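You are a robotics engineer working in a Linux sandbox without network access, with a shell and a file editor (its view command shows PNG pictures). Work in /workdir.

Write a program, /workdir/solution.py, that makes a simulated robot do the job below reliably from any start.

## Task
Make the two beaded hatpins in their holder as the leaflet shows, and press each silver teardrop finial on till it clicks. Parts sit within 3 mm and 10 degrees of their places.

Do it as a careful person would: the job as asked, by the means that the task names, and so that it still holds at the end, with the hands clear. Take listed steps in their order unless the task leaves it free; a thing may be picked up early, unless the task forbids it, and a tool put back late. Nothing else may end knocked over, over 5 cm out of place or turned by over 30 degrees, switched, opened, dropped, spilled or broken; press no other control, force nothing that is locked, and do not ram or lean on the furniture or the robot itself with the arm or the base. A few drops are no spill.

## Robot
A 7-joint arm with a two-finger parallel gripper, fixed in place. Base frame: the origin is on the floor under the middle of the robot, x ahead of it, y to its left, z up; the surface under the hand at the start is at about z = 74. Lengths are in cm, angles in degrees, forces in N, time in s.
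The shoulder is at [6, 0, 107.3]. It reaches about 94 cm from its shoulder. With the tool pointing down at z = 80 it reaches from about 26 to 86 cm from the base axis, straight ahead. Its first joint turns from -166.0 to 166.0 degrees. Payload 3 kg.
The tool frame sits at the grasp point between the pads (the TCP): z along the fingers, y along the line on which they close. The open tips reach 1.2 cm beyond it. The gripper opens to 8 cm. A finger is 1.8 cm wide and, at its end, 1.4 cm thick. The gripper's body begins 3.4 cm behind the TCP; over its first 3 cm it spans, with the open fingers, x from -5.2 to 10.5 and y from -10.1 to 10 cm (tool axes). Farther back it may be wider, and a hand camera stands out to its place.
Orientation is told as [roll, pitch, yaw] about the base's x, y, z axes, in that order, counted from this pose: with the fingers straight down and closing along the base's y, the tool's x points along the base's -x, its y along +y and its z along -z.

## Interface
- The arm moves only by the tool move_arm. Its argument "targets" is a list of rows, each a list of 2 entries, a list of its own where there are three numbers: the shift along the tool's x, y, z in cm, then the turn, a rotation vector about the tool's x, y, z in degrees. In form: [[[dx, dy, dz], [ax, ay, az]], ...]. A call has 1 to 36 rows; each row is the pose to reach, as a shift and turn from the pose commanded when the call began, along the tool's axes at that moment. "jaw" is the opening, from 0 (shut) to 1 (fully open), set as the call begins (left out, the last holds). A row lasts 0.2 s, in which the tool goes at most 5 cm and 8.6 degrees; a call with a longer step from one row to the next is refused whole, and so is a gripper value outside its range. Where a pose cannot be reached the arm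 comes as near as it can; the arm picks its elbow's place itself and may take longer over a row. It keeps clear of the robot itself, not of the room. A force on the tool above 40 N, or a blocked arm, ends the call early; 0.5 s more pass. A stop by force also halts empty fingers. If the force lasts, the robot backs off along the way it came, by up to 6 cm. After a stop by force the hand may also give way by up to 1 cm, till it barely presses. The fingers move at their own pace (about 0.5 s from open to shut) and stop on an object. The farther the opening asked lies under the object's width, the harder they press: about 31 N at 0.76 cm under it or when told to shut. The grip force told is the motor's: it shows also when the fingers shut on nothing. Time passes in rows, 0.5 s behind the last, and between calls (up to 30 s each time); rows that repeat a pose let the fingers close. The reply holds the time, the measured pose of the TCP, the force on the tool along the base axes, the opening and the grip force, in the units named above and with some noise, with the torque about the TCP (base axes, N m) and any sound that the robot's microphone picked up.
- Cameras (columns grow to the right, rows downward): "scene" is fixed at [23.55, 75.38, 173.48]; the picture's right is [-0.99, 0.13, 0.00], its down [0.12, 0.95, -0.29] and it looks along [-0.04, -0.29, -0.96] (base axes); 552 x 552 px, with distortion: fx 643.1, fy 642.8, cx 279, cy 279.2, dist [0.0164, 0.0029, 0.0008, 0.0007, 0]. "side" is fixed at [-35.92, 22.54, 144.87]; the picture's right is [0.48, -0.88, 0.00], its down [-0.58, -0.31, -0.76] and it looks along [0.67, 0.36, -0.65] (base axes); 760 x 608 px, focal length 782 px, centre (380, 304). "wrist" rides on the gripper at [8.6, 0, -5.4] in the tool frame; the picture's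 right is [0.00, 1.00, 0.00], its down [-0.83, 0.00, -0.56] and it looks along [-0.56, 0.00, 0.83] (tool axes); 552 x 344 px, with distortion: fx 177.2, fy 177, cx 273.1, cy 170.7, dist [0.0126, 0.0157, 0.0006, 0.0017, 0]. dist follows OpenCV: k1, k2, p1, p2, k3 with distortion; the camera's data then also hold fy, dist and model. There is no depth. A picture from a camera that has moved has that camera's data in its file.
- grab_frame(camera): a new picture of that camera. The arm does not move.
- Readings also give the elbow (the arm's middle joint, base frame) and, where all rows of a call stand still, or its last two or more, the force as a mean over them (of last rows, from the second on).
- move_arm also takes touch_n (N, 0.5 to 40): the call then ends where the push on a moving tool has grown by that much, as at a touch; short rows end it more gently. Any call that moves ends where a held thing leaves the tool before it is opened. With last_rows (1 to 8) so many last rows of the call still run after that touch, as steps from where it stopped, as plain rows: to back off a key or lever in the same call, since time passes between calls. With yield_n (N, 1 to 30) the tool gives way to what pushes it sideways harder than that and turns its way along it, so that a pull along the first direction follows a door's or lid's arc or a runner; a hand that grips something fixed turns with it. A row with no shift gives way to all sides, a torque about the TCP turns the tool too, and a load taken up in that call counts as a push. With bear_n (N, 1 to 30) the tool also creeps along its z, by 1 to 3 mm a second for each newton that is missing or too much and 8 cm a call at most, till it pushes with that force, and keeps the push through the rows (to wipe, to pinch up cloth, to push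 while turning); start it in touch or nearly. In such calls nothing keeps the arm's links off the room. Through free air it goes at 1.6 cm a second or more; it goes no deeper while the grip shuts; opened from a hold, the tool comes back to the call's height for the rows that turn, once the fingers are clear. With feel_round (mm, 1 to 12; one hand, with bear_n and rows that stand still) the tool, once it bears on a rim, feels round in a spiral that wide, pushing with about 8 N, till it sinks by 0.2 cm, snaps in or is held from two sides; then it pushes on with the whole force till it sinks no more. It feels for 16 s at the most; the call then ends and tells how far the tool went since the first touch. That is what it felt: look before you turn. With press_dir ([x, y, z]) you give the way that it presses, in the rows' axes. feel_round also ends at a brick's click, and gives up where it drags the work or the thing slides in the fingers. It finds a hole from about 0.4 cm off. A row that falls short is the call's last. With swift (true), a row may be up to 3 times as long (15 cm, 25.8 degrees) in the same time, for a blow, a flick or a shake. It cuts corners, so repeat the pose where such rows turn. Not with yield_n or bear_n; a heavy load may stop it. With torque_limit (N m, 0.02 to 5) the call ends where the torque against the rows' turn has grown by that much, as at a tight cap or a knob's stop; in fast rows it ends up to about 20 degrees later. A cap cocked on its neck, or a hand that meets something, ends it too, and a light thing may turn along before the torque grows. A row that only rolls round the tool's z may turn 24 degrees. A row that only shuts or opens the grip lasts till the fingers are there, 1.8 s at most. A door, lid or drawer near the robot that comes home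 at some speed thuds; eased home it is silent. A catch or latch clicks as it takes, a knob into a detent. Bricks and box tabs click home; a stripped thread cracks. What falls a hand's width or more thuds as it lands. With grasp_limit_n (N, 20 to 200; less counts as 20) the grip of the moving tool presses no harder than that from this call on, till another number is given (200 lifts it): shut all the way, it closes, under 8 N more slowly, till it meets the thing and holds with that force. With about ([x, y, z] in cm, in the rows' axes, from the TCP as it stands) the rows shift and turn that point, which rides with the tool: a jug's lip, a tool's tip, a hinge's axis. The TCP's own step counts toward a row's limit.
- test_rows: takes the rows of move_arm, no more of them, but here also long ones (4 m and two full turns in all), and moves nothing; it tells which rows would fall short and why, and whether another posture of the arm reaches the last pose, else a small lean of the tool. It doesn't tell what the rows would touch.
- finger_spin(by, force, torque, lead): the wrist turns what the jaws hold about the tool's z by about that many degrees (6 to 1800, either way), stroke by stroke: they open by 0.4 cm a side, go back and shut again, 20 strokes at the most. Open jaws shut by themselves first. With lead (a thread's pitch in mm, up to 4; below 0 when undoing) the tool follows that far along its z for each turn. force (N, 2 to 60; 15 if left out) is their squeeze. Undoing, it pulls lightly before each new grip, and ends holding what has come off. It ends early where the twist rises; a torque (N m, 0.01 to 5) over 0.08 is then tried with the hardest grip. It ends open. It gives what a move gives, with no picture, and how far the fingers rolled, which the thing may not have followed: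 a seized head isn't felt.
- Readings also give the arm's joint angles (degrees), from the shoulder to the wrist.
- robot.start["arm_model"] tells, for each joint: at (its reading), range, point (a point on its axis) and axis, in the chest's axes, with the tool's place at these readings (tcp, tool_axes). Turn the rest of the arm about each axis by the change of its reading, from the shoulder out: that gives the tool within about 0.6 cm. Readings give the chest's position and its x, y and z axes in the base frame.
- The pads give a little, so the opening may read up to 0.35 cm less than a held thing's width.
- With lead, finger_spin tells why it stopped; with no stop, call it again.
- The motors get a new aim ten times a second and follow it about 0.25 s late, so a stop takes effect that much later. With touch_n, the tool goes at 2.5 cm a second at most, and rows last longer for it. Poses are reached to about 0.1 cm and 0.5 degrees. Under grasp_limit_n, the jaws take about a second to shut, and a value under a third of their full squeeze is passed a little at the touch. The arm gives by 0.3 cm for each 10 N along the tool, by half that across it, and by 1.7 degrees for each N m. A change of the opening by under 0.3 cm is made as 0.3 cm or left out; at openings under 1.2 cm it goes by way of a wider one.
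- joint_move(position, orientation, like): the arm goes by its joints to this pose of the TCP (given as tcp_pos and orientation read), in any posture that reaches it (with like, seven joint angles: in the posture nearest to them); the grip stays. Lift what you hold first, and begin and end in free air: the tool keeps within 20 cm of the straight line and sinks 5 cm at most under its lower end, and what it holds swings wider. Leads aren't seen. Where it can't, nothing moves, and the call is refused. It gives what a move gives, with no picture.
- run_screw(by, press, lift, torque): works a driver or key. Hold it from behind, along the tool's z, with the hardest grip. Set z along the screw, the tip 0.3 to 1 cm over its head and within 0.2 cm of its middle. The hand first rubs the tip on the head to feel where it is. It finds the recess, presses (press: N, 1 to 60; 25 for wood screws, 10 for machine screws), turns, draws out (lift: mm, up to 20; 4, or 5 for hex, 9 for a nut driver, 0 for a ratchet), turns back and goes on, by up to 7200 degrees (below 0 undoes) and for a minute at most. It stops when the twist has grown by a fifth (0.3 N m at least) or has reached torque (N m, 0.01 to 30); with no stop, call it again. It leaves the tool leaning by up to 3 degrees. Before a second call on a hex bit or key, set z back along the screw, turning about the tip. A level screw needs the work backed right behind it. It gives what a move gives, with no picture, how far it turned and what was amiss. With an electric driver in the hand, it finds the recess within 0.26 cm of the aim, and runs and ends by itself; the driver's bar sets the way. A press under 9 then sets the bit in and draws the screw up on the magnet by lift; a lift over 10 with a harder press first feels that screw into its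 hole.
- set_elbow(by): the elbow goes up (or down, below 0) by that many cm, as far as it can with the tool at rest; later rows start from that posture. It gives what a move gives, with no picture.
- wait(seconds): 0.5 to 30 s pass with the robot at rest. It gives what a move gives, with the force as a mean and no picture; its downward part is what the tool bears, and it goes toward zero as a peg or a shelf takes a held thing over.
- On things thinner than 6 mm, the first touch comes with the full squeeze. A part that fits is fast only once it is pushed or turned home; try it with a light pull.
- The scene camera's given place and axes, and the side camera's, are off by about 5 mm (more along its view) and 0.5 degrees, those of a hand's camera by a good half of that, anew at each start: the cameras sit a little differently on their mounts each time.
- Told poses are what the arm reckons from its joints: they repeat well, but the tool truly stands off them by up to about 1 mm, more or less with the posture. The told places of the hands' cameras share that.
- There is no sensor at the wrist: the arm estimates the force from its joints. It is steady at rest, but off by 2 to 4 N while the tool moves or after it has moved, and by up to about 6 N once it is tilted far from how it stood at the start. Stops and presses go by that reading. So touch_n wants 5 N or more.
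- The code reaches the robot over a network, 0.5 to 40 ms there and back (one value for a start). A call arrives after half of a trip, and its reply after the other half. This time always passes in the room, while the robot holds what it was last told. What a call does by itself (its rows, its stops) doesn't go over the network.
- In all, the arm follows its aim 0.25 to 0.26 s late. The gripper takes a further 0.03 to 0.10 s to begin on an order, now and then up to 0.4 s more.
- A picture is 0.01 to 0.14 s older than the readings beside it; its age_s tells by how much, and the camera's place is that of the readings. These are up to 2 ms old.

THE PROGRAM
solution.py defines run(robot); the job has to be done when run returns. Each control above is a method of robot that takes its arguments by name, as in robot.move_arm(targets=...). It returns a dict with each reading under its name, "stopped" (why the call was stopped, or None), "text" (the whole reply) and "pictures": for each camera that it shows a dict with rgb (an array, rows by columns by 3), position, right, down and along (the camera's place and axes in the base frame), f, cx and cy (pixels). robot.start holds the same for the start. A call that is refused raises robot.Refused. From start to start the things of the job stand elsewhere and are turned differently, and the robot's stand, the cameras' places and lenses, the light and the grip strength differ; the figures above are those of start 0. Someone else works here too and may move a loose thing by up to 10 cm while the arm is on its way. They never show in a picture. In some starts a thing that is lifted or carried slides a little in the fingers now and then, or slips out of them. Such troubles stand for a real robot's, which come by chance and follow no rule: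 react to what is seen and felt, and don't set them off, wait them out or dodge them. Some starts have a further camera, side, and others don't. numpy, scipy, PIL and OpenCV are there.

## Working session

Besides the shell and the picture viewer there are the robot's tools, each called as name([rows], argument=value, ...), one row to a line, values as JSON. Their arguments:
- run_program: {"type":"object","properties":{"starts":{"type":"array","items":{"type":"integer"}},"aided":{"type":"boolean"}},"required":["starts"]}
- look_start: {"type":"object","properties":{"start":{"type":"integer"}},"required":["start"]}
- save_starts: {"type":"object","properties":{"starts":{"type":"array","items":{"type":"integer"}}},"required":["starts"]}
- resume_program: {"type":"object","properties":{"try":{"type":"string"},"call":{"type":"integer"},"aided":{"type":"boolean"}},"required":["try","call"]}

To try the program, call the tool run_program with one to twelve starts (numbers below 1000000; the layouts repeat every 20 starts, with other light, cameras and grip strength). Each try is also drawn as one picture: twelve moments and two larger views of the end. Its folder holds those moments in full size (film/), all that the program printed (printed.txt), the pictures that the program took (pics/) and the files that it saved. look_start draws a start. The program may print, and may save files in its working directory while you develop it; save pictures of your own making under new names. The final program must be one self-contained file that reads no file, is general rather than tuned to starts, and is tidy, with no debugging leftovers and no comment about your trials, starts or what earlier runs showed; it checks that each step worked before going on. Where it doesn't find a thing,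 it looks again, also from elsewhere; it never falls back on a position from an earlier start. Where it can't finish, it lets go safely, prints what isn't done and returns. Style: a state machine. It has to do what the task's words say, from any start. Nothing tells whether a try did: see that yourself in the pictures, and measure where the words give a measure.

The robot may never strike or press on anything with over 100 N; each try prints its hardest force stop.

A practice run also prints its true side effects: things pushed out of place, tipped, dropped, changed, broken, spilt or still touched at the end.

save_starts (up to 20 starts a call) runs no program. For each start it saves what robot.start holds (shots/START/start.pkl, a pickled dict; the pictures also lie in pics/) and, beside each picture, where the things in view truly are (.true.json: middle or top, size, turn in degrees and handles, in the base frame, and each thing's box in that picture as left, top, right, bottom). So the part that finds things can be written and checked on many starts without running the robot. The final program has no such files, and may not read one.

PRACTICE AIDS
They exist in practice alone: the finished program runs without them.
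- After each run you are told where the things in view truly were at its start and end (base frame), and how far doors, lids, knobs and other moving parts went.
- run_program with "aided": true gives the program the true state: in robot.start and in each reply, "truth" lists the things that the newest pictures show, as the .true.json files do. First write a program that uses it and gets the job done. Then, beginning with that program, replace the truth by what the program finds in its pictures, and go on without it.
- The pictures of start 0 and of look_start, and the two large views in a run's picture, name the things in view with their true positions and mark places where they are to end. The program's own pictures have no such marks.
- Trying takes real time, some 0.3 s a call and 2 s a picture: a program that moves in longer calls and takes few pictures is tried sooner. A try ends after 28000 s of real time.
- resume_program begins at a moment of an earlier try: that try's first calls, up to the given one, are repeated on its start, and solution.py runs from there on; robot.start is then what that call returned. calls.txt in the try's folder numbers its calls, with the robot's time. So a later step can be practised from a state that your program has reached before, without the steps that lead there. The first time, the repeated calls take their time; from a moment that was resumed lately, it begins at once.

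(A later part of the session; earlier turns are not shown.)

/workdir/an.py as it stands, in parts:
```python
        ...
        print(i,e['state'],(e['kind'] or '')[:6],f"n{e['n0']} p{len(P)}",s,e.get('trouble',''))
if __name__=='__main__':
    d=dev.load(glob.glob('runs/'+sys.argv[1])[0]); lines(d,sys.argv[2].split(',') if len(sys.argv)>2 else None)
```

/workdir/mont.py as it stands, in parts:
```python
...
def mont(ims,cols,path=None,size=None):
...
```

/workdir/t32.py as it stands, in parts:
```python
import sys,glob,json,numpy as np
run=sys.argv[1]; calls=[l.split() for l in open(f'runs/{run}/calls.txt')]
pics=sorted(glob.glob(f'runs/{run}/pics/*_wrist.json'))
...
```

run_program(starts=[300,301,302,303,304,305,306,307,308,309])

```text
start 300: the program ran to its end; ended at 935 s after 596 calls; force stops 0; side effects: none; picture: runs/036_start300/film.png
truly, at the start (base frame, cm): hatpin middle [41.5, 53.3, 80.8], turned 119.0 degrees; fluted bead middle [24.4, 49.8, 74.4], turned 83.0 degrees; faceted bead middle [29.2, 45.9, 75.0], turned -8.0 degrees; glass pearl middle [14.8, 66.1, 74.7], turned -19.0 degrees; barrel bead middle [25.8, 39.8, 74.8], turned 153.0 degrees; hatpin middle [46.4, 56.0, 80.8], turned 119.0 degrees; barrel bead middle [0.0, 72.2, 74.8], turned -6.0 degrees; fluted bead middle [8.1, 42.0, 74.4], turned 149.0 degrees; faceted bead middle [1.9, 60.4, 75.8], turned -19.0 degrees; glass pearl middle [19.1, 48.7, 74.7], turned -90.0 degrees; teardrop finial middle [52.4, 47.3, 75.4], turned 9.0 degrees; teardrop finial middle [24.9, 66.1, 74.6], turned -176.0 degrees; pin board middle [45.7, 51.8, 75.8], turned 29.0 degrees
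truly, at the end (base frame, cm): hatpin middle [20.9, 58.5, 81.4], turned 155.0 degrees; fluted bead middle [28.1, 58.5, 82.5], turned 83.0 degrees; faceted bead middle [20.9, 58.5, 82.4], turned 22.0 degrees; glass pearl middle [28.1, 58.6, 85.7], turned -9.0 degrees; barrel bead middle [20.9, 58.4, 85.6], turned -177.0 degrees; hatpin middle [28.1, 58.5, 81.4], turned 133.0 degrees; barrel bead middle [28.0, 58.5, 81.3], turned 45.0 degrees; fluted bead middle [20.9, 58.5, 80.9], turned 150.0 degrees; faceted bead middle [28.1, 58.5, 84.0], turned -117.0 degrees; glass pearl middle [20.9, 58.5, 84.1], turned -67.0 degrees; teardrop finial middle [28.1, 58.5, 87.4], turned -66.0 degrees; teardrop finial middle [20.9, 58.5, 87.4], turned -96.0 degrees; hatpin holder middle [24.5, 58.5, 76.8], turned 0.0 degrees; hatpin leaflet middle [23.9, 81.1, 87.3], turned -2.0 degrees; pin board middle [45.6, 51.7, 75.8], turned 30.0 degrees; bead board middle [4.5, 57.0, 74.6], turned 0.0 degrees
Trouble: the teal barrel bead has gone from its place.
Trouble: no silver finial is to be seen.
Trouble: no silver finial is to be seen.
Both hatpins are made, and both finials have clicked.

start 301: the program ran to its end; ended at 1876 s after 1145 calls; force stops 0; side effects: none; picture: runs/036_start301/film.png
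truly, at the start (base frame, cm): hatpin middle [47.3, 57.5, 80.8], turned 99.0 degrees; fluted bead middle [28.6, 41.5, 74.4], turned -2.0 degrees; faceted bead middle [3.2, 70.8, 75.0], turned 65.0 degrees; glass pearl middle [23.8, 37.0, 74.7], turned -114.0 degrees; barrel bead middle [24.8, 62.1, 74.8], turned -67.0 degrees; hatpin middle [52.9, 58.5, 80.8], turned 99.0 degrees; barrel bead middle [36.0, 35.8, 74.8], turned 141.0 degrees; fluted bead middle [15.8, 37.3, 74.4], turned -177.0 degrees; faceted bead middle [41.7, 41.0, 75.0], turned -37.0 degrees; glass pearl middle [30.7, 61.8, 74.7], turned -136.0 degrees; teardrop finial middle [52.6, 48.0, 75.4], turned -173.0 degrees; teardrop finial middle [41.0, 59.5, 74.6], turned 14.0 degrees
truly, at the end (base frame, cm): hatpin middle [25.9, 53.5, 81.4], turned 130.0 degrees; fluted bead middle [25.8, 53.5, 80.9], turned 23.0 degrees; faceted bead middle [25.8, 53.4, 82.4], turned 171.0 degrees; glass pearl middle [26.5, 65.5, 74.8], turned 82.0 degrees; barrel bead middle [25.8, 53.4, 85.6], turned -73.0 degrees; hatpin middle [29.9, 61.5, 74.7], turned 57.0 degrees; barrel bead middle [29.6, 61.7, 74.7], turned 68.0 degrees; fluted bead middle [28.5, 62.4, 74.8], turned -8.0 degrees; faceted bead middle [27.1, 63.2, 75.0], turned 70.0 degrees; glass pearl middle [25.8, 53.4, 84.1], turned -136.0 degrees; teardrop finial middle [25.9, 53.5, 87.4], turned -99.0 degrees; teardrop finial middle [33.1, 53.4, 80.6], turned -7.0 degrees; hatpin leaflet middle [29.6, 75.9, 87.3], turned 0.0 degrees; hatpin holder middle [29.5, 53.5, 76.8], turned 0.0 degrees; pin board middle [51.4, 51.3, 75.8], turned 10.0 degrees; bead board middle [9.5, 52.0, 74.6], turned 0.0 degrees
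Trouble: the silver finial is not in its place on the right hatpin.
Trouble: the silver finial is not in its place on the right hatpin.
Trouble: no silver finial is to be seen.
Trouble: no silver finial is to be seen.
Trouble: no silver finial is to be seen.
Trouble: no silver finial is to be seen.
Trouble: no silver finial is to be seen.
Trouble: no silver finial is to be seen.
Trouble: no silver finial is to be seen.
Trouble: no silver finial is to be seen.
Trouble: no silver finial is to be seen.
Trouble: no silver finial is to be seen.
Not done: silver finial of the right hatpin

start 302: the program ran to its end; ended at 898 s after 559 calls; force stops 0; side effects: none; picture: runs/036_start302/film.png
truly, at the start (base frame, cm): hatpin middle [38.9, 69.7, 80.8], turned 90.0 degrees; fluted bead middle [-8.5, 46.3, 74.4], turned 8.0 degrees; faceted bead middle [19.7, 48.5, 75.0], turned -118.0 degrees; glass pearl middle [-1.4, 66.9, 75.5], turned -6.0 degrees; barrel bead middle [6.9, 74.3, 74.8], turned -56.0 degrees; hatpin middle [44.5, 69.7, 80.8], turned 90.0 degrees; barrel bead middle [10.8, 57.0, 74.8], turned -90.0 degrees; fluted bead middle [15.8, 72.2, 74.4], turned -14.0 degrees; faceted bead middle [18.2, 54.5, 75.0], turned 29.0 degrees; glass pearl middle [5.0, 68.3, 75.5], turned -86.0 degrees; teardrop finial middle [27.8, 43.6, 74.6], turned -6.0 degrees; teardrop finial middle [37.7, 53.0, 74.6], turned 31.0 degrees; acorn nut middle [-13.7, 49.0, 75.7], turned 90.0 degrees; acorn nut middle [-17.3, 52.1, 75.7], turned 90.0 degrees; acorn nut middle [-13.7, 55.2, 75.7], turned 90.0 degrees; acorn nut middle [-17.3, 58.3, 75.7], turned 90.0 degrees
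truly, at the end (base frame, cm): hatpin middle [15.9, 63.5, 81.4], turned 127.0 degrees; fluted bead middle [23.0, 63.4, 82.5], turned 7.0 degrees; faceted bead middle [15.9, 63.5, 82.4], turned -93.0 degrees; glass pearl middle [23.0, 63.5, 85.7], turned -96.0 degrees; barrel bead middle [15.9, 63.4, 85.6], turned -57.0 degrees; hatpin middle [23.1, 63.5, 81.4], turned 157.0 degrees; barrel bead middle [23.1, 63.4, 81.3], turned -98.0 degrees; fluted bead middle [15.9, 63.5, 80.9], turned -3.0 degrees; faceted bead middle [23.1, 63.6, 84.0], turned 38.0 degrees; glass pearl middle [15.8, 63.5, 84.1], turned -91.0 degrees; teardrop finial middle [15.9, 63.5, 87.4], turned -70.0 degrees; teardrop finial middle [23.1, 63.5, 87.4], turned -78.0 degrees; hatpin holder middle [19.5, 63.5, 76.8], turned 0.0 degrees; hatpin leaflet middle [14.4, 87.0, 87.3], turned 0.0 degrees; pin board middle [41.8, 66.2, 75.8], turned 0.0 degrees; bead board middle [-0.5, 62.0, 74.6], turned 0.0 degrees
Trouble: the gold fluted bead has gone from its place.
Both hatpins are made, and both finials have clicked.

start 303: the program ran to its end; ended at 892 s after 569 calls; force stops 0; side effects: none; picture: runs/036_start303/film.png
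truly, at the start (base frame, cm): hatpin middle [37.7, 64.2, 80.8], turned 86.0 degrees; fluted bead middle [13.4, 59.2, 74.4], turned 151.0 degrees; faceted bead middle [17.9, 59.9, 75.0], turned 25.0 degrees; glass pearl middle [27.8, 76.4, 74.7], turned 76.0 degrees; barrel bead middle [-8.2, 71.6, 74.8], turned 92.0 degrees; hatpin middle [43.3, 63.8, 80.8], turned 86.0 degrees; barrel bead middle [18.6, 55.2, 74.8], turned -22.0 degrees; fluted bead middle [-1.6, 61.7, 75.2], turned -51.0 degrees; faceted bead middle [4.9, 71.2, 75.0], turned -47.0 degrees; glass pearl middle [20.5, 51.6, 74.7], turned -157.0 degrees; teardrop finial middle [40.1, 72.0, 74.6], turned 5.0 degrees; teardrop finial middle [33.8, 72.0, 74.6], turned 74.0 degrees; acorn nut middle [-13.7, 54.0, 75.7], turned 90.0 degrees; spare green bead middle [-5.0, 56.3, 75.8], turned 88.0 degrees; acorn nut middle [-17.3, 57.1, 75.7], turned 90.0 degrees; acorn nut middle [-13.7, 60.2, 75.7], turned 90.0 degrees
truly, at the end (base frame, cm): hatpin middle [15.9, 68.5, 81.4], turned 126.0 degrees; fluted bead middle [15.8, 68.5, 80.9], turned 159.0 degrees; faceted bead middle [15.9, 68.5, 82.4], turned 26.0 degrees; glass pearl middle [23.0, 68.5, 85.7], turned 69.0 degrees; barrel bead middle [15.9, 68.5, 85.6], turned 31.0 degrees; hatpin middle [23.1, 68.5, 81.4], turned 97.0 degrees; barrel bead middle [23.1, 68.5, 81.3], turned -13.0 degrees; fluted bead middle [23.1, 68.5, 82.5], turned -123.0 degrees; faceted bead middle [23.1, 68.5, 84.0], turned -68.0 degrees; glass pearl middle [15.9, 68.5, 84.1], turned -139.0 degrees; teardrop finial middle [23.1, 68.5, 87.4], turned -63.0 degrees; teardrop finial middle [15.9, 68.5, 87.4], turned -141.0 degrees; hatpin holder middle [19.5, 68.5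, 76.8], turned 0.0 degrees; hatpin leaflet middle [25.3, 91.8, 87.3], turned 0.0 degrees; pin board middle [40.3, 60.6, 75.8], turned -4.0 degrees; bead board middle [0.0, 56.6, 74.6], turned -2.0 degrees
Both hatpins are made, and both finials have clicked.

start 304: the program ran to its end; ended at 969 s after 590 calls; force stops 0; side effects: none; picture: runs/036_start304/film.png
truly, at the start (base frame, cm): hatpin middle [73.8, 23.8, 80.8], turned 47.0 degrees; fluted bead middle [53.1, 40.6, 74.4], turned 87.0 degrees; faceted bead middle [59.6, 40.1, 75.0], turned 40.0 degrees; glass pearl middle [48.4, 30.0, 74.7], turned 7.0 degrees; barrel bead middle [48.9, 21.4, 74.8], turned 42.0 degrees; hatpin middle [77.9, 19.9, 80.8], turned 47.0 degrees; barrel bead middle [36.4, 41.8, 75.6], turned -107.0 degrees; fluted bead middle [41.2, 41.9, 75.2], turned 25.0 degrees; faceted bead middle [50.4, 53.1, 75.0], turned -23.0 degrees; glass pearl middle [57.7, 43.7, 74.7], turned 62.0 degrees; teardrop finial middle [49.7, 44.7, 75.4], turned -143.0 degrees; teardrop finial middle [58.5, 17.8, 74.6], turned -166.0 degrees; bead board middle [41.7, 44.6, 74.6], turned -50.0 degrees; spare green bead middle [38.1, 48.1, 75.8], turned 40.0 degrees; acorn nut middle [25.0, 44.3, 75.7], turned 45.0 degrees; acorn nut middle [29.3, 48.7, 75.7], turned 45.0 degrees
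truly, at the end (base frame, cm): hatpin middle [56.1, 33.7, 81.4], turned 82.0 degrees; fluted bead middle [56.1, 33.6, 80.9], turned -23.0 degrees; faceted bead middle [56.1, 33.7, 82.4], turned 55.0 degrees; glass pearl middle [56.1, 33.7, 84.1], turned 68.0 degrees; barrel bead middle [56.2, 33.7, 85.6], turned 57.0 degrees; hatpin middle [61.2, 28.6, 81.4], turned 123.0 degrees; barrel bead middle [61.2, 28.5, 81.3], turned -173.0 degrees; fluted bead middle [61.3, 28.5, 82.5], turned 17.0 degrees; faceted bead middle [61.2, 28.5, 84.0], turned -24.0 degrees; glass pearl middle [61.2, 28.6, 85.7], turned 67.0 degrees; teardrop finial middle [61.2, 28.6, 87.4], turned -69.0 degrees; teardrop finial middle [56.1, 33.7, 87.4], turned -127.0 degrees; hatpin holder middle [58.7, 31.1, 76.8], turned -45.0 degrees; hatpin leaflet middle [74.7, 46.8, 87.3], turned -45.0 degrees; pin board middle [73.5, 19.3, 75.8], turned -43.0 degrees; bead board middle [41.7, 44.6, 74.6], turned -50.0 degrees
Both hatpins are made, and both finials have clicked.

start 305: the program ran to its end; ended at 890 s after 560 calls; force stops 0; side effects: none; picture: runs/036_start305/film.png
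truly, at the start (base frame, cm): hatpin middle [52.0, 18.7, 80.8], turned 58.0 degrees; fluted bead middle [21.7, 50.4, 74.4], turned 104.0 degrees; faceted bead middle [49.7, 44.5, 75.0], turned -134.0 degrees; glass pearl middle [36.1, 48.0, 75.5], turned 112.0 degrees; barrel bead middle [36.3, 35.6, 74.8], turned 70.0 degrees; hatpin middle [56.8, 15.8, 80.8], turned 58.0 degrees; barrel bead middle [30.0, 34.2, 74.8], turned 95.0 degrees; fluted bead middle [38.3, 19.0, 74.4], turned 0.0 degrees; faceted bead middle [41.6, 55.9, 75.0], turned 144.0 degrees; glass pearl middle [18.0, 35.7, 74.7], turned 21.0 degrees; teardrop finial middle [61.5, 10.3, 74.6], turned 157.0 degrees; teardrop finial middle [54.5, 20.1, 75.4], turned 168.0 degrees; spare green bead middle [29.0, 50.9, 75.8], turned 45.0 degrees; bead board middle [32.9, 47.7, 74.6], turned -45.0 degrees; acorn nut middle [14.4, 47.9, 75.7], turned 45.0 degrees; acorn nut middle [18.7, 52.3, 75.7], turned 45.0 degrees
truly, at the end (base frame, cm): hatpin middle [45.5, 37.2, 81.4], turned 85.0 degrees; fluted bead middle [45.5, 37.2, 80.9], turned 21.0 degrees; faceted bead middle [45.5, 37.1, 82.4], turned -118.0 degrees; glass pearl middle [50.6, 32.1, 85.7], turned 98.0 degrees; barrel bead middle [45.5, 37.2, 85.6], turned 66.0 degrees; hatpin middle [50.6, 32.1, 81.4], turned 51.0 degrees; barrel bead middle [50.6, 32.1, 81.3], turned 99.0 degrees; fluted bead middle [50.6, 32.1, 82.5], turned 18.0 degrees; faceted bead middle [50.6, 32.0, 84.0], turned 159.0 degrees; glass pearl middle [45.6, 37.2, 84.1], turned -6.0 degrees; teardrop finial middle [50.6, 32.1, 87.4], turned -150.0 degrees; teardrop finial middle [45.5, 37.2, 87.4], turned -99.0 degrees; hatpin holder middle [48.1, 34.6, 76.8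], turned -45.0 degrees; hatpin leaflet middle [69.6, 43.4, 87.3], turned -44.0 degrees; pin board middle [52.6, 14.3, 75.8], turned -32.0 degrees; bead board middle [32.9, 47.7, 74.6], turned -45.0 degrees
Both hatpins are made, and both finials have clicked.

start 306: the program ran to its end; ended at 817 s after 519 calls; force stops 0; side effects: none; picture: runs/036_start306/film.png
truly, at the start (base frame, cm): hatpin middle [42.9, 63.5, 80.8], turned 89.0 degrees; fluted bead middle [19.9, 67.3, 74.4], turned -14.0 degrees; faceted bead middle [12.7, 42.6, 75.0], turned -160.0 degrees; glass pearl middle [46.4, 41.9, 74.7], turned -124.0 degrees; barrel bead middle [-0.5, 53.4, 74.8], turned 64.0 degrees; hatpin middle [48.5, 63.4, 80.8], turned 89.0 degrees; barrel bead middle [28.2, 48.9, 74.8], turned 67.0 degrees; fluted bead middle [35.3, 66.6, 74.4], turned -168.0 degrees; faceted bead middle [6.2, 45.3, 75.0], turned 74.0 degrees; glass pearl middle [29.8, 42.1, 74.7], turned 143.0 degrees; teardrop finial middle [33.9, 44.3, 74.6], turned 35.0 degrees; teardrop finial middle [61.1, 48.4, 74.6], turned -52.0 degrees; hatpin holder middle [29.5, 58.5, 76.8], turned 0.0 degrees; pin board middle [45.8, 60.0, 75.8], turned -1.0 degrees
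truly, at the end (base frame, cm): hatpin middle [25.9, 58.5, 81.4], turned 133.0 degrees; fluted bead middle [25.9, 58.5, 80.9], turned -11.0 degrees; faceted bead middle [25.9, 58.4, 82.4], turned -152.0 degrees; glass pearl middle [25.8, 58.5, 84.1], turned -63.0 degrees; barrel bead middle [25.9, 58.5, 85.6], turned 156.0 degrees; hatpin middle [33.1, 58.5, 81.4], turned 158.0 degrees; barrel bead middle [33.1, 58.4, 81.3], turned 39.0 degrees; fluted bead middle [33.0, 58.5, 82.5], turned 177.0 degrees; faceted bead middle [33.1, 58.5, 84.0], turned 73.0 degrees; glass pearl middle [33.0, 58.5, 85.7], turned 168.0 degrees; teardrop finial middle [25.9, 58.5, 87.4], turned -64.0 degrees; teardrop finial middle [33.1, 58.5, 87.4], turned -49.0 degrees; hatpin holder middle [29.5, 58.5, 76.8], turned 0.0 degrees; hatpin leaflet middle [32.3, 80.5, 87.3], turned 0.0 degrees; pin board middle [45.7, 60.0, 75.8], turned -1.0 degrees; bead board middle [9.5, 57.0, 74.6], turned 0.0 degrees
Both hatpins are made, and both finials have clicked.

start 307: the program ran to its end; ended at 998 s after 622 calls; force stops 0; side effects: none; picture: runs/036_start307/film.png
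truly, at the start (base frame, cm): hatpin middle [44.7, 68.5, 80.8], turned 82.0 degrees; fluted bead middle [12.4, 78.1, 74.4], turned 28.0 degrees; faceted bead middle [26.0, 76.7, 75.0], turned -11.0 degrees; glass pearl middle [30.5, 57.3, 74.7], turned 54.0 degrees; barrel bead middle [22.0, 78.1, 74.8], turned 32.0 degrees; hatpin middle [50.2, 67.7, 80.8], turned 82.0 degrees; barrel bead middle [17.2, 78.6, 74.8], turned -160.0 degrees; fluted bead middle [-0.7, 72.3, 74.4], turned -32.0 degrees; faceted bead middle [2.0, 78.6, 75.0], turned 146.0 degrees; glass pearl middle [34.1, 51.6, 74.7], turned -156.0 degrees; teardrop finial middle [49.4, 76.9, 74.6], turned -6.0 degrees; teardrop finial middle [48.1, 73.3, 74.6], turned 101.0 degrees; acorn nut middle [-3.7, 54.0, 75.7], turned 90.0 degrees; acorn nut middle [-3.7, 60.2, 75.7], turned 90.0 degrees; acorn nut middle [-7.3, 57.1, 75.7], turned 90.0 degrees; acorn nut middle [-7.3, 63.3, 75.7], turned 90.0 degrees
truly, at the end (base frame, cm): hatpin middle [25.9, 68.5, 81.4], turned 117.0 degrees; fluted bead middle [33.1, 68.5, 82.5], turned 28.0 degrees; faceted bead middle [26.0, 68.5, 82.4], turned -21.0 degrees; glass pearl middle [25.9, 68.5, 84.1], turned 74.0 degrees; barrel bead middle [25.8, 68.5, 85.6], turned 41.0 degrees; hatpin middle [33.1, 68.5, 81.4], turned 136.0 degrees; barrel bead middle [33.1, 68.5, 81.3], turned -147.0 degrees; fluted bead middle [25.8, 68.4, 80.9], turned 59.0 degrees; faceted bead middle [33.1, 68.5, 84.0], turned 56.0 degrees; glass pearl middle [33.2, 68.5, 85.7], turned -124.0 degrees; teardrop finial middle [33.1, 68.5, 87.4], turned -108.0 degrees; teardrop finial middle [25.9, 68.5, 87.4], turned 169.0 degrees; hatpin holder middle [29.5, 68.5, 76.8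], turned 0.0 degrees; hatpin leaflet middle [30.8, 91.4, 87.3], turned -1.0 degrees; pin board middle [46.5, 61.2, 75.8], turned -8.0 degrees; bead board middle [9.5, 67.0, 74.6], turned 0.0 degrees
Both hatpins are made, and both finials have clicked.

start 308: the program ran to its end; ended at 932 s after 583 calls; force stops 0; side effects: none; picture: runs/036_start308/film.png
truly, at the start (base frame, cm): hatpin middle [44.9, 69.1, 80.8], turned 72.0 degrees; fluted bead middle [0.5, 56.3, 75.2], turned -74.0 degrees; faceted bead middle [-2.7, 80.1, 75.0], turned -66.0 degrees; glass pearl middle [16.0, 44.4, 74.7], turned 154.0 degrees; barrel bead middle [10.5, 73.1, 74.8], turned 73.0 degrees; hatpin middle [50.2, 67.4, 80.8], turned 72.0 degrees; barrel bead middle [21.8, 70.3, 74.8], turned 124.0 degrees; fluted bead middle [-5.1, 66.0, 74.4], turned 117.0 degrees; faceted bead middle [2.5, 50.5, 75.0], turned 64.0 degrees; glass pearl middle [17.2, 49.8, 74.7], turned 167.0 degrees; teardrop finial middle [16.0, 74.0, 74.6], turned 82.0 degrees; teardrop finial middle [22.6, 44.4, 74.6], turned 49.0 degrees; acorn nut middle [-8.7, 49.0, 75.7], turned 90.0 degrees; acorn nut middle [-12.3, 52.1, 75.7], turned 90.0 degrees; acorn nut middle [-8.7, 55.2, 75.7], turned 90.0 degrees; acorn nut middle [-12.3, 58.3, 75.7], turned 90.0 degrees
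truly, at the end (base frame, cm): hatpin middle [20.9, 63.5, 81.4], turned 94.0 degrees; fluted bead middle [28.2, 63.5, 82.5], turned -26.0 degrees; faceted bead middle [20.9, 63.5, 82.4], turned 134.0 degrees; glass pearl middle [28.1, 63.6, 85.7], turned 164.0 degrees; barrel bead middle [20.9, 63.4, 85.6], turned 69.0 degrees; hatpin middle [28.1, 63.5, 81.4], turned 126.0 degrees; barrel bead middle [28.2, 63.5, 81.3], turned 109.0 degrees; fluted bead middle [20.9, 63.5, 80.9], turned 39.0 degrees; faceted bead middle [28.1, 63.5, 84.0], turned 67.0 degrees; glass pearl middle [20.9, 63.5, 84.1], turned 177.0 degrees; teardrop finial middle [20.9, 63.5, 87.4], turned -95.0 degrees; teardrop finial middle [28.1, 63.5, 87.4], turned -52.0 degrees; hatpin holder middle [24.5, 63.5, 76.8], turned 0.0 degrees; hatpin leaflet middle [24.8, 86.7, 87.3], turned 1.0 degrees; pin board middle [46.5, 65.0, 75.8], turned -17.0 degrees; bead board middle [4.5, 62.0, 74.6], turned 0.0 degrees
Both hatpins are made, and both finials have clicked.

start 309: the program ran to its end; ended at 889 s after 549 calls; force stops 0; side effects: none; picture: runs/036_start309/film.png
truly, at the start (base frame, cm): hatpin middle [68.5, 27.1, 80.8], turned 56.0 degrees; fluted bead middle [53.6, 20.2, 74.4], turned -6.0 degrees; faceted bead middle [47.7, 49.1, 75.0], turned -53.0 degrees; glass pearl middle [33.4, 40.0, 75.5], turned -81.0 degrees; barrel bead middle [48.3, 68.4, 74.8], turned 14.0 degrees; hatpin middle [73.1, 23.9, 80.8], turned 56.0 degrees; barrel bead middle [59.8, 14.5, 74.8], turned -32.0 degrees; fluted bead middle [38.1, 45.6, 75.2], turned 179.0 degrees; faceted bead middle [45.7, 20.6, 75.0], turned 174.0 degrees; glass pearl middle [54.2, 46.2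, 74.7], turned -127.0 degrees; teardrop finial middle [59.6, 44.2, 74.6], turned 29.0 degrees; teardrop finial middle [63.4, 8.1, 74.6], turned 135.0 degrees; acorn nut middle [21.4, 47.9, 75.7], turned 45.0 degrees; acorn nut middle [21.1, 52.6, 75.7], turned 45.0 degrees; acorn nut middle [25.8, 52.2, 75.7], turned 45.0 degrees; spare green bead middle [31.3, 44.6, 75.8], turned 43.0 degrees
truly, at the end (base frame, cm): hatpin middle [52.6, 37.2, 81.4], turned 83.0 degrees; fluted bead middle [57.6, 32.1, 82.5], turned 19.0 degrees; faceted bead middle [52.6, 37.2, 82.4], turned -57.0 degrees; glass pearl middle [57.7, 32.2, 85.7], turned -86.0 degrees; barrel bead middle [52.6, 37.2, 85.6], turned -130.0 degrees; hatpin middle [57.7, 32.1, 81.4], turned 52.0 degrees; barrel bead middle [57.7, 32.0, 81.3], turned 3.0 degrees; fluted bead middle [52.6, 37.2, 80.9], turned 114.0 degrees; faceted bead middle [57.7, 32.1, 84.0], turned -174.0 degrees; glass pearl middle [52.6, 37.2, 84.1], turned -118.0 degrees; teardrop finial middle [52.6, 37.2, 87.4], turned -131.0 degrees; teardrop finial middle [57.7, 32.1, 87.4], turned -95.0 degrees; hatpin holder middle [55.2, 34.6, 76.8], turned -45.0 degrees; hatpin leaflet middle [71.1, 50.6, 87.3], turned -45.0 degrees; pin board middle [68.9, 22.7, 75.8], turned -34.0 degrees; bead board middle [35.1, 41.3, 74.6], turned -47.0 degrees
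Both hatpins are made, and both finials have clicked.
```

View /workdir/runs/036_start301/film.png

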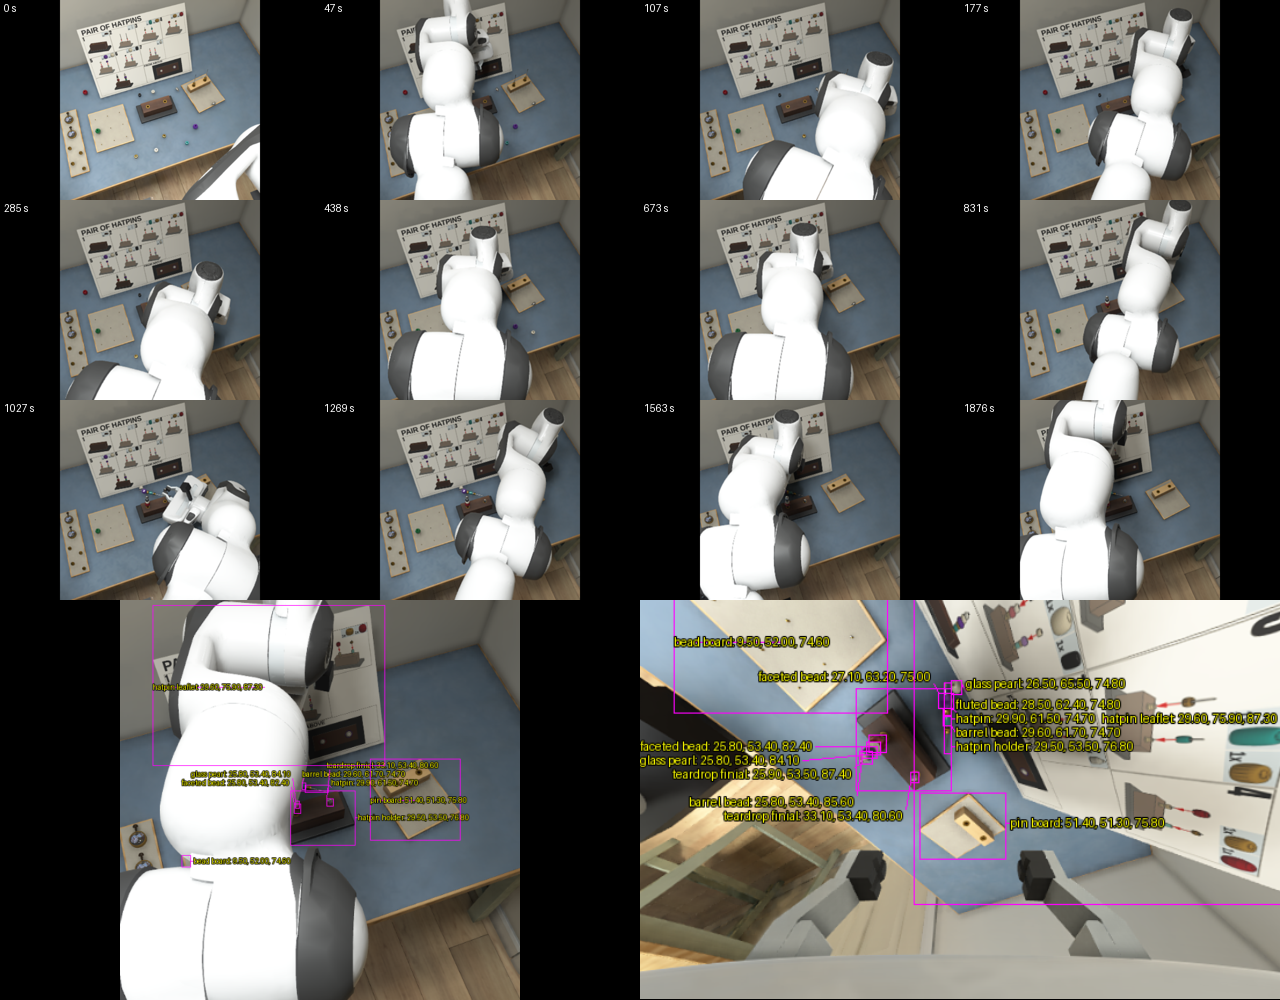

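```bash
cd /workdir && ls runs/036_start301 runs/036_start301/pics | head -30; ls runs/036_start301/pics | wc -l; head -5 runs/036_start301/calls.txt | cut -c1-300; cat solution_dev.py; cat dev.py
```

```text
runs/036_start301:
calls.txt
film
film.png
pics
printed.txt
solution.py

runs/036_start301/pics:
000_scene.json
000_scene.png
000_side.json
000_side.png
000_wrist.json
000_wrist.png
003_wrist.json
003_wrist.png
006_wrist.json
006_wrist.png
017_wrist.json
017_wrist.png
020_wrist.json
020_wrist.png
022_wrist.json
022_wrist.png
024_wrist.json
024_wrist.png
027_wrist.json
027_wrist.png
029_wrist.json
680
1 2.8 s joint_move
2 4.3 s joint_move
3 4.3 s grab_frame
4 5.6 s joint_move
5 5.7 s grab_frame
import sys
sys.path.insert(0,'/workdir')
import devrun
def run(robot): devrun.run(robot)
"""Development wrapper: records every reply."""
import sys,pickle,inspect,traceback,time,numpy as np,cv2
class Rec:
    def __init__(s,robot):
        s._r=robot; s.start=robot.start; s.Refused=robot.Refused; s.log=[]; s.pics=[]; s.last=robot.start; s.truth=robot.start.get('truth'); s.tag=None; s.n=0
    def __getattr__(s,name):
        f=getattr(s._r,name)
        def g(**kw):
            st=[x.function for x in inspect.stack(0)[1:12] if x.filename.endswith(('hatpin.py','solution.py'))]
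            try: r=f(**kw)
            except s.Refused as x:
                s.refused=s.__dict__.get('refused',[]); s.refused.append((s.n,name,kw,str(x),s.last['joint angles']))
                if len(s.refused)<6: print('(refused',s.n,name,{k:np.round(v,1).tolist() for k,v in kw.items() if k!='targets'},x,'at',s.last['joint angles'],')')
                raise
            s.n+=1
            if name=='grab_frame':
                (cam,p),=r['pictures'].items(); q=dict(p); q['rgb']=cv2.imencode('.png',p['rgb'])[1]
                s.truth=r.get('truth'); s.pics.append(dict(n=s.n,cam=cam,pic=q,stack=st,tag=s.tag,truth=s.truth,state={k:s.last[k] for k in ('tcp_pos','orientation','joint angles','opening','clock')}))
            elif 'tcp_pos' in r:
                s.last=r; s.log.append(dict(n=s.n,name=name,stack=st,kw={k:(v if k!='targets' else (len(v),np.round(v[-1],2).tolist())) for k,v in kw.items()},r={k:v for k,v in r.items() if k not in('pictures','text','truth')}))
            return r
        return g
    def save(s):
        pickle.dump(dict(start=s.start,log=s.log,pics=s.pics,extra=s.__dict__.get('extra'),refused=s.__dict__.get('refused')),open('rec.pkl','wb'))
def load(path):
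    import glob
    if isinstance(path,int): path=glob.glob(f'/workdir/runs/{path:03d}_*')[0]
    d=pickle.load(open(path+'/rec.pkl','rb')); d['path']=path
    return d
def view(d,p,mount=None,space=None):
    import hatpin as H
    class R: start=d['start']; Refused=Exception
    a=H.Arm(R,space); a.reading=p['state']; a.mount=d['extra']['mount'] if mount is None else mount
    q=dict(p['pic']); q['rgb']=cv2.imdecode(q['rgb'],1)
    R.grab_frame=lambda camera:{'pictures':{'wrist':q}}
    return a.look()
```

```bash
cd /workdir && awk '$2>700 && $2<1060' runs/036_start301/calls.txt | awk '{printf "%s:%s:%s  ",$1,$2,substr($4,1,5)} END{print ""}'; ls runs/036_start301/pics | grep png | tr '\n' ' '; cat runs/036_start301/pics/003_wrist.json; cat mont.py; cat devrun.py
```

```text
428:701.6:move_  429:704.0:move_  430:705.7:move_  431:708.4:move_  432:710.7:joint  433:713.1:joint  434:714.6:move_  435:714.7:grab_  436:716.4:move_  437:716.5:grab_  438:718.0:move_  439:719.3:move_  440:720.4:move_  441:721.6:move_  442:722.7:move_  443:725.3:move_  444:726.5:move_  445:727.9:move_  446:729.2:move_  447:730.1:joint  448:731.6:move_  449:731.6:grab_  450:733.4:move_  451:733.4:grab_  452:734.9:move_  453:736.2:move_  454:737.4:move_  455:739.8:move_  456:741.9:move_  457:743.3:move_  458:744.6:move_  459:745.5:joint  460:747.0:move_  461:747.1:grab_  462:748.8:move_  463:748.8:grab_  464:750.3:move_  465:751.6:move_  466:754.9:move_  467:756.2:move_  468:757.4:move_  469:758.9:move_  470:760.6:move_  471:763.4:joint  472:766.0:joint  473:769.4:move_  474:769.4:grab_  475:771.9:joint  476:771.9:grab_  477:773.5:move_  478:774.7:move_  479:776.3:joint  480:777.9:move_  481:779.0:move_  482:782.3:move_  483:784.0:move_  484:785.5:move_  485:787.3:move_  486:789.0:move_  487:790.6:move_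  488:792.3:move_  489:793.8:move_  490:795.0:move_  491:796.1:move_  492:797.7:move_  493:799.0:move_  494:801.3:joint  495:804.6:move_  496:804.7:grab_  497:806.2:move_  498:808.8:joint  499:811.5:move_  500:811.6:grab_  501:813.0:move_  502:816.9:joint  503:819.6:move_  504:819.6:grab_  505:822.6:joint  506:822.7:grab_  507:824.0:move_  508:826.5:joint  509:829.2:move_  510:829.3:grab_  511:831.0:move_  512:834.9:joint  513:838.2:move_  514:838.3:grab_  515:840.7:joint  516:840.7:grab_  517:842.3:move_  518:845.0:joint  519:847.1:move_  520:847.1:grab_  521:848.6:move_  522:852.0:joint  523:854.1:move_  524:854.2:grab_  525:856.3:move_  526:857.6:joint  527:860.9:move_  528:861.0:grab_  529:862.2:move_  530:863.8:move_  531:865.9:move_  532:867.7:move_  533:870.4:move_  534:872.4:joint  535:874.3:joint  536:877.0:move_  537:877.1:grab_  538:878.8:move_  539:878.9:grab_  540:880.3:move_  541:881.7:move_  542:882.8:move_  543:884.0:move_  544:887.2:move_  545:888.6:move_  546:890.0:move_  547:891.2:move_  548:892.2:joint  549:893.7:move_  550:893.8:grab_  551:895.5:move_  552:895.5:grab_  553:897.0:move_  554:898.4:move_  555:901.0:move_  556:902.8:move_  557:904.2:move_  558:905.4:move_  559:906.4:joint  560:907.9:move_  561:908.0:grab_  562:909.7:move_  563:909.8:grab_  564:911.2:move_  565:912.6:move_  566:913.7:move_  567:914.9:move_  568:916.0:move_  569:920.0:move_  570:921.3:move_  571:923.0:move_  572:924.9:move_  573:926.6:joint  574:928.4:joint  575:930.5:move_  576:930.6:grab_  577:932.9:joint  578:933.0:grab_  579:934.8:joint  580:934.8:grab_  581:936.9:joint  582:939.2:move_  583:939.3:grab_  584:941.4:joint  585:941.5:grab_  586:943.6:joint  587:943.6:grab_  588:944.9:joint  589:944.9:grab_  590:947.0:joint  591:947.0:grab_  592:954.5:joint  593:954.5:grab_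  594:956.5:joint  595:956.5:grab_  596:960.0:joint  597:960.0:grab_  598:963.1:joint  599:963.1:grab_  600:965.3:joint  601:965.3:grab_  602:968.8:joint  603:968.8:grab_  604:971.8:joint  605:971.8:grab_  606:975.4:joint  607:978.6:joint  608:978.7:grab_  609:981.0:move_  610:983.6:joint  611:988.2:move_  612:988.3:grab_  613:990.4:joint  614:990.4:grab_  615:992.1:move_  616:995.8:joint  617:999.8:move_  618:999.8:grab_  619:1001.8:move_  620:1003.9:joint  621:1005.4:move_  622:1005.5:grab_  623:1006.7:move_  624:1008.3:move_  625:1010.5:move_  626:1012.2:move_  627:1014.7:move_  628:1017.3:joint  629:1019.6:joint  630:1021.2:move_  631:1021.2:grab_  632:1023.0:move_  633:1023.0:grab_  634:1024.5:move_  635:1025.8:move_  636:1027.0:move_  637:1028.1:move_  638:1029.2:move_  639:1033.0:move_  640:1034.3:move_  641:1035.9:move_  642:1037.8:move_  643:1039.6:joint  644:1040.9:joint  645:1042.1:joint  646:1044.3:move_  647:1044.3:grab_  648:1046.7:joint  649:1046.7:grab_  650:1048.0:move_  651:1050.0:joint  652:1050.0:grab_  653:1051.5:joint  654:1051.5:grab_  655:1053.4:joint  656:1053.5:grab_  657:1055.5:joint  658:1055.5:grab_  659:1057.1:joint  660:1057.1:grab_  661:1059.1:joint  662:1059.2:grab_  
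000_scene.png 000_side.png 000_wrist.png 003_wrist.png 006_wrist.png 017_wrist.png 020_wrist.png 022_wrist.png 024_wrist.png 027_wrist.png 029_wrist.png 032_wrist.png 034_wrist.png 037_wrist.png 039_wrist.png 041_wrist.png 044_wrist.png 046_wrist.png 048_wrist.png 052_wrist.png 056_wrist.png 059_wrist.png 064_wrist.png 082_wrist.png 085_wrist.png 090_wrist.png 1004_wrist.png 1008_wrist.png 1010_wrist.png 1012_wrist.png 1016_wrist.png 1018_wrist.png 1020_wrist.png 1023_wrist.png 1027_wrist.png 103_wrist.png 1040_wrist.png 1042_wrist.png 1044_wrist.png 1046_wrist.png 1048_wrist.png 1050_wrist.png 1052_wrist.png 1054_wrist.png 1056_wrist.png 1059_wrist.png 105_wrist.png 1062_wrist.png 1064_wrist.png 1066_wrist.png 1069_wrist.png 1074_wrist.png 1076_wrist.png 1078_wrist.png 1082_wrist.png 1087_wrist.png 1091_wrist.png 1093_wrist.png 1095_wrist.png 1097_wrist.png 1099_wrist.png 1101_wrist.png 1105_wrist.png 1109_wrist.png 1113_wrist.png 1115_wrist.png 1117_wrist.png 1120_wrist.png 1123_wrist.png 1125_wrist.png 1127_wrist.png 1130_wrist.png 1133_wrist.png 1135_wrist.png 1137_wrist.png 1139_wrist.png 1141_wrist.png 1143_wrist.png 1147_wrist.png 1151_wrist.png 1153_wrist.png 1155_wrist.png 1157_wrist.png 1160_wrist.png 1163_wrist.png 1165_wrist.png 1167_wrist.png 1170_wrist.png 1173_wrist.png 1175_wrist.png 1177_wrist.png 1179_wrist.png 1181_wrist.png 1183_wrist.png 1186_wrist.png 1188_wrist.png 118_wrist.png 1192_wrist.png 1194_wrist.png 1197_wrist.png 1201_wrist.png 1203_wrist.png 1205_wrist.png 1208_wrist.png 120_wrist.png 1211_wrist.png 125_wrist.png 127_wrist.png 130_wrist.png 142_wrist.png 144_wrist.png 157_wrist.png 162_wrist.png 164_wrist.png 168_wrist.png 173_wrist.png 177_wrist.png 185_wrist.png 187_wrist.png 197_wrist.png 201_wrist.png 206_wrist.png 208_wrist.png 210_wrist.png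 215_wrist.png 222_wrist.png 224_wrist.png 235_wrist.png 240_wrist.png 244_wrist.png 246_wrist.png 248_wrist.png 253_wrist.png 264_wrist.png 266_wrist.png 276_wrist.png 279_wrist.png 283_wrist.png 285_wrist.png 288_wrist.png 292_wrist.png 299_wrist.png 301_wrist.png 311_wrist.png 314_wrist.png 316_wrist.png 318_wrist.png 321_wrist.png 325_wrist.png 332_wrist.png 334_wrist.png 346_wrist.png 350_wrist.png 355_wrist.png 357_wrist.png 359_wrist.png 363_wrist.png 370_wrist.png 372_wrist.png 386_wrist.png 390_wrist.png 395_wrist.png 397_wrist.png 399_wrist.png 403_wrist.png 410_wrist.png 412_wrist.png 422_wrist.png 426_wrist.png 429_wrist.png 431_wrist.png 433_wrist.png 438_wrist.png 445_wrist.png 447_wrist.png 461_wrist.png 463_wrist.png 467_wrist.png 469_wrist.png 471_wrist.png 475_wrist.png 484_wrist.png 486_wrist.png 498_wrist.png 500_wrist.png 510_wrist.png 513_wrist.png 524_wrist.png 526_wrist.png 547_wrist.png 551_wrist.png 555_wrist.png 557_wrist.png 561_wrist.png 566_wrist.png 568_wrist.png 572_wrist.png 576_wrist.png 580_wrist.png 590_wrist.png 592_wrist.png 603_wrist.png 605_wrist.png 614_wrist.png 616_wrist.png 630_wrist.png 632_wrist.png 634_wrist.png 637_wrist.png 639_wrist.png 641_wrist.png 643_wrist.png 645_wrist.png 647_wrist.png 649_wrist.png 651_wrist.png 653_wrist.png 655_wrist.png 657_wrist.png 659_wrist.png 663_wrist.png 667_wrist.png 669_wrist.png 673_wrist.png 677_wrist.png 686_wrist.png 688_wrist.png 703_wrist.png 705_wrist.png 708_wrist.png 710_wrist.png 712_wrist.png 714_wrist.png 716_wrist.png 718_wrist.png 720_wrist.png 724_wrist.png 728_wrist.png 731_wrist.png 733_wrist.png 736_wrist.png 739_wrist.png 742_wrist.png 746_wrist.png 748_wrist.png 750_wrist.png 753_wrist.png 756_wrist.png 760_wrist.png 762_wrist.png 767_wrist.png 769_wrist.png 771_wrist.png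 773_wrist.png 775_wrist.png 777_wrist.png 779_wrist.png 783_wrist.png 785_wrist.png 787_wrist.png 791_wrist.png 796_wrist.png 798_wrist.png 800_wrist.png 803_wrist.png 805_wrist.png 808_wrist.png 812_wrist.png 814_wrist.png 816_wrist.png 818_wrist.png 820_wrist.png 822_wrist.png 826_wrist.png 828_wrist.png 830_wrist.png 834_wrist.png 838_wrist.png 843_wrist.png 845_wrist.png 848_wrist.png 850_wrist.png 854_wrist.png 856_wrist.png 858_wrist.png 860_wrist.png 862_wrist.png 864_wrist.png 866_wrist.png 868_wrist.png 870_wrist.png 872_wrist.png 876_wrist.png 880_wrist.png 883_wrist.png 887_wrist.png 889_wrist.png 891_wrist.png 893_wrist.png 895_wrist.png 898_wrist.png 900_wrist.png 902_wrist.png 905_wrist.png 907_wrist.png 909_wrist.png 911_wrist.png 914_wrist.png 918_wrist.png 920_wrist.png 922_wrist.png 925_wrist.png 928_wrist.png 932_wrist.png 934_wrist.png 936_wrist.png 938_wrist.png 940_wrist.png 942_wrist.png 944_wrist.png 948_wrist.png 952_wrist.png 954_wrist.png 956_wrist.png 958_wrist.png 961_wrist.png 964_wrist.png 968_wrist.png 970_wrist.png 972_wrist.png 976_wrist.png 979_wrist.png 983_wrist.png 985_wrist.png 987_wrist.png 989_wrist.png 991_wrist.png 993_wrist.png 995_wrist.png 999_wrist.png {"position": [23.52, 45.35, 110.48], "right": [-0.8849, 0.4657, -0.0044], "down": [0.4383, 0.8361, 0.3299], "along": [0.1573, 0.29, -0.944], "f": 177.2, "cx": 273.1, "cy": 170.7, "fy": 177.0, "dist": [0.0126, 0.0157, 0.0006, 0.0017, 0], "model": "radial", "age_s": 0.043}import cv2,numpy as np,sys
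def mont(ims,cols,path=None,size=None):
    if size is None: size=(max(i.shape[1] for i in ims),max(i.shape[0] for i in ims))
    out=[]
    for im in ims:
        s=min(size[0]/im.shape[1],size[1]/im.shape[0])
        if abs(s-1)>1e-3: im=cv2.resize(im,None,fx=s,fy=s,interpolation=cv2.INTER_AREA if s<1 else cv2.INTER_CUBIC)
        if im.ndim==2: im=cv2.cvtColor(im,cv2.COLOR_GRAY2BGR)
        c=np.zeros((size[1],size[0],3),np.uint8); im=im[:size[1],:size[0]]; c[:im.shape[0],:im.shape[1]]=im; out.append(c)
    while len(out)%cols: out.append(np.zeros_like(out[0]))
    m=np.vstack([np.hstack(out[i:i+cols]) for i in range(0,len(out),cols)])
    if path: cv2.imwrite(path,m)
    return m
"""Runs hatpin.Job with a recorder and notes what each state knew."""
import sys,traceback,time,copy,importlib.util,os,shutil
import numpy as np, dev
import hatpin as H
STATES='find_holder calibrate survey clear choose_part pick_up aim put_in verify press straighten put_down make_room recover final_check finish give_up'.split()
def run(robot,prepare=None):
    r=dev.Rec(robot); j=H.Job(r); ev=[]; t0=time.process_time(); shutil.copy('/workdir/hatpin.py','hatpin_used.py')
    def wrap(name):
        f=getattr(j,name)
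        def g():
            e=dict(state=name,n0=r.n,kind=j.kind.name if j.steps else None,stack=j.stack.name if j.steps else None,t=time.process_time()-t0); ev.append(e); r.tag=len(ev)-1
            try: return f()
            except H.Trouble as x: e['trouble']=str(x); raise
            finally:
                d=lambda o:None if o is None else {k:(d(v) if hasattr(v,'__dataclass_fields__') else copy.copy(v)) for k,v in vars(o).items() if k!='ratings'}
                e.update(n1=r.n,part=d(j.part),grasp=d(j.grasp),held=d(j.held),entry=d(j.entry),direct=j.direct,measured=d(getattr(j,'measured',None)),pins=[d(s.pin) for s in j.stacks],socks=[s.socket.copy() for s in j.stacks],
                    parts=[(p.kind.name,round(p.rating,2),p.fit.centre.copy()) for p in j.scout.parts],cloth=j.scout.cloth)
        setattr(j,name,g)
    for n in STATES:
        if hasattr(j,n): wrap(n)
    if prepare: prepare(j,r)
    try: j.run()
    except Exception: traceback.print_exc(file=sys.stdout)
    r.extra=dict(mount=j.arm.mount,sockets=j.scout.sockets,ev=ev); r.save()
    print('cpu',round(time.process_time()-t0),'pics',len(r.pics))
def dropper(j,r):
    """Practice only: lets the held part fall now and then, to exercise the recovery."""
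    rng=np.random.default_rng(int(abs(np.sum(r.start['tcp_pos'])*1000+r.start['pictures']['wrist']['f']*1e4)))
    left={'pin':1,'other':3}; call=j.arm.call; S=[[[0,0,0],[0,0,0]]]
    def faulty(control,**kw):
        out=call(control,**kw)
        if j.arm.holding and j.arm.pose.position[2]>78 and 'touch_n' not in kw:
            k='pin' if j.part.kind is H.HATPIN else 'other'
            if left[k] and rng.random()<(0.3 if k=='pin' else 0.05):
                left[k]-=1; print('(dropped',j.part.kind.name,'at',j.scout.holder.local(j.arm.pose.position).round(),')')
                r.move_arm(targets=S*3,jaw=(j.arm.opening+.8)/8); return call(r.move_arm,targets=S*3,jaw=0.)
        return out
    j.arm.call=faulty
```

```bash
cd /workdir && cat > t35.py <<'E'
import sys,glob,cv2,re,numpy as np
from mont import mont
def grabs(run):
    calls=[l.split() for l in open(f'runs/{run}/calls.txt')]
    g=[int(c[0]) for c in calls if c[3]=='grab_frame']
    p=sorted((f for f in glob.glob(f'runs/{run}/pics/*_wrist.png')),key=lambda f:int(f.split('/')[-1].split('_')[0]))[1:]
    assert len(g)==len(p),(len(g),len(p))
    return dict(zip(g,p))
if __name__=='__main__':
    G=grabs(sys.argv[1]); ims=[]
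    x0,y0,x1,y1=map(int,sys.argv[3].split(',')) if len(sys.argv)>3 else (0,0,552,344)
    for n in map(int,sys.argv[2].split(',')):
        im=cv2.imread(G[n])[y0:y1,x0:x1]; s=420/im.shape[1]; im=cv2.resize(im,None,fx=s,fy=s,interpolation=cv2.INTER_CUBIC)
        cv2.putText(im,str(n),(5,20),0,.7,(0,255,255),2); ims.append(im)
    mont(ims,4,'v/m.png')
E
python3 t35.py 036_start301 520,524,528,537,539,550,552,561,563,576,578,580 150,60,400,320
```

```text
(no output)
```

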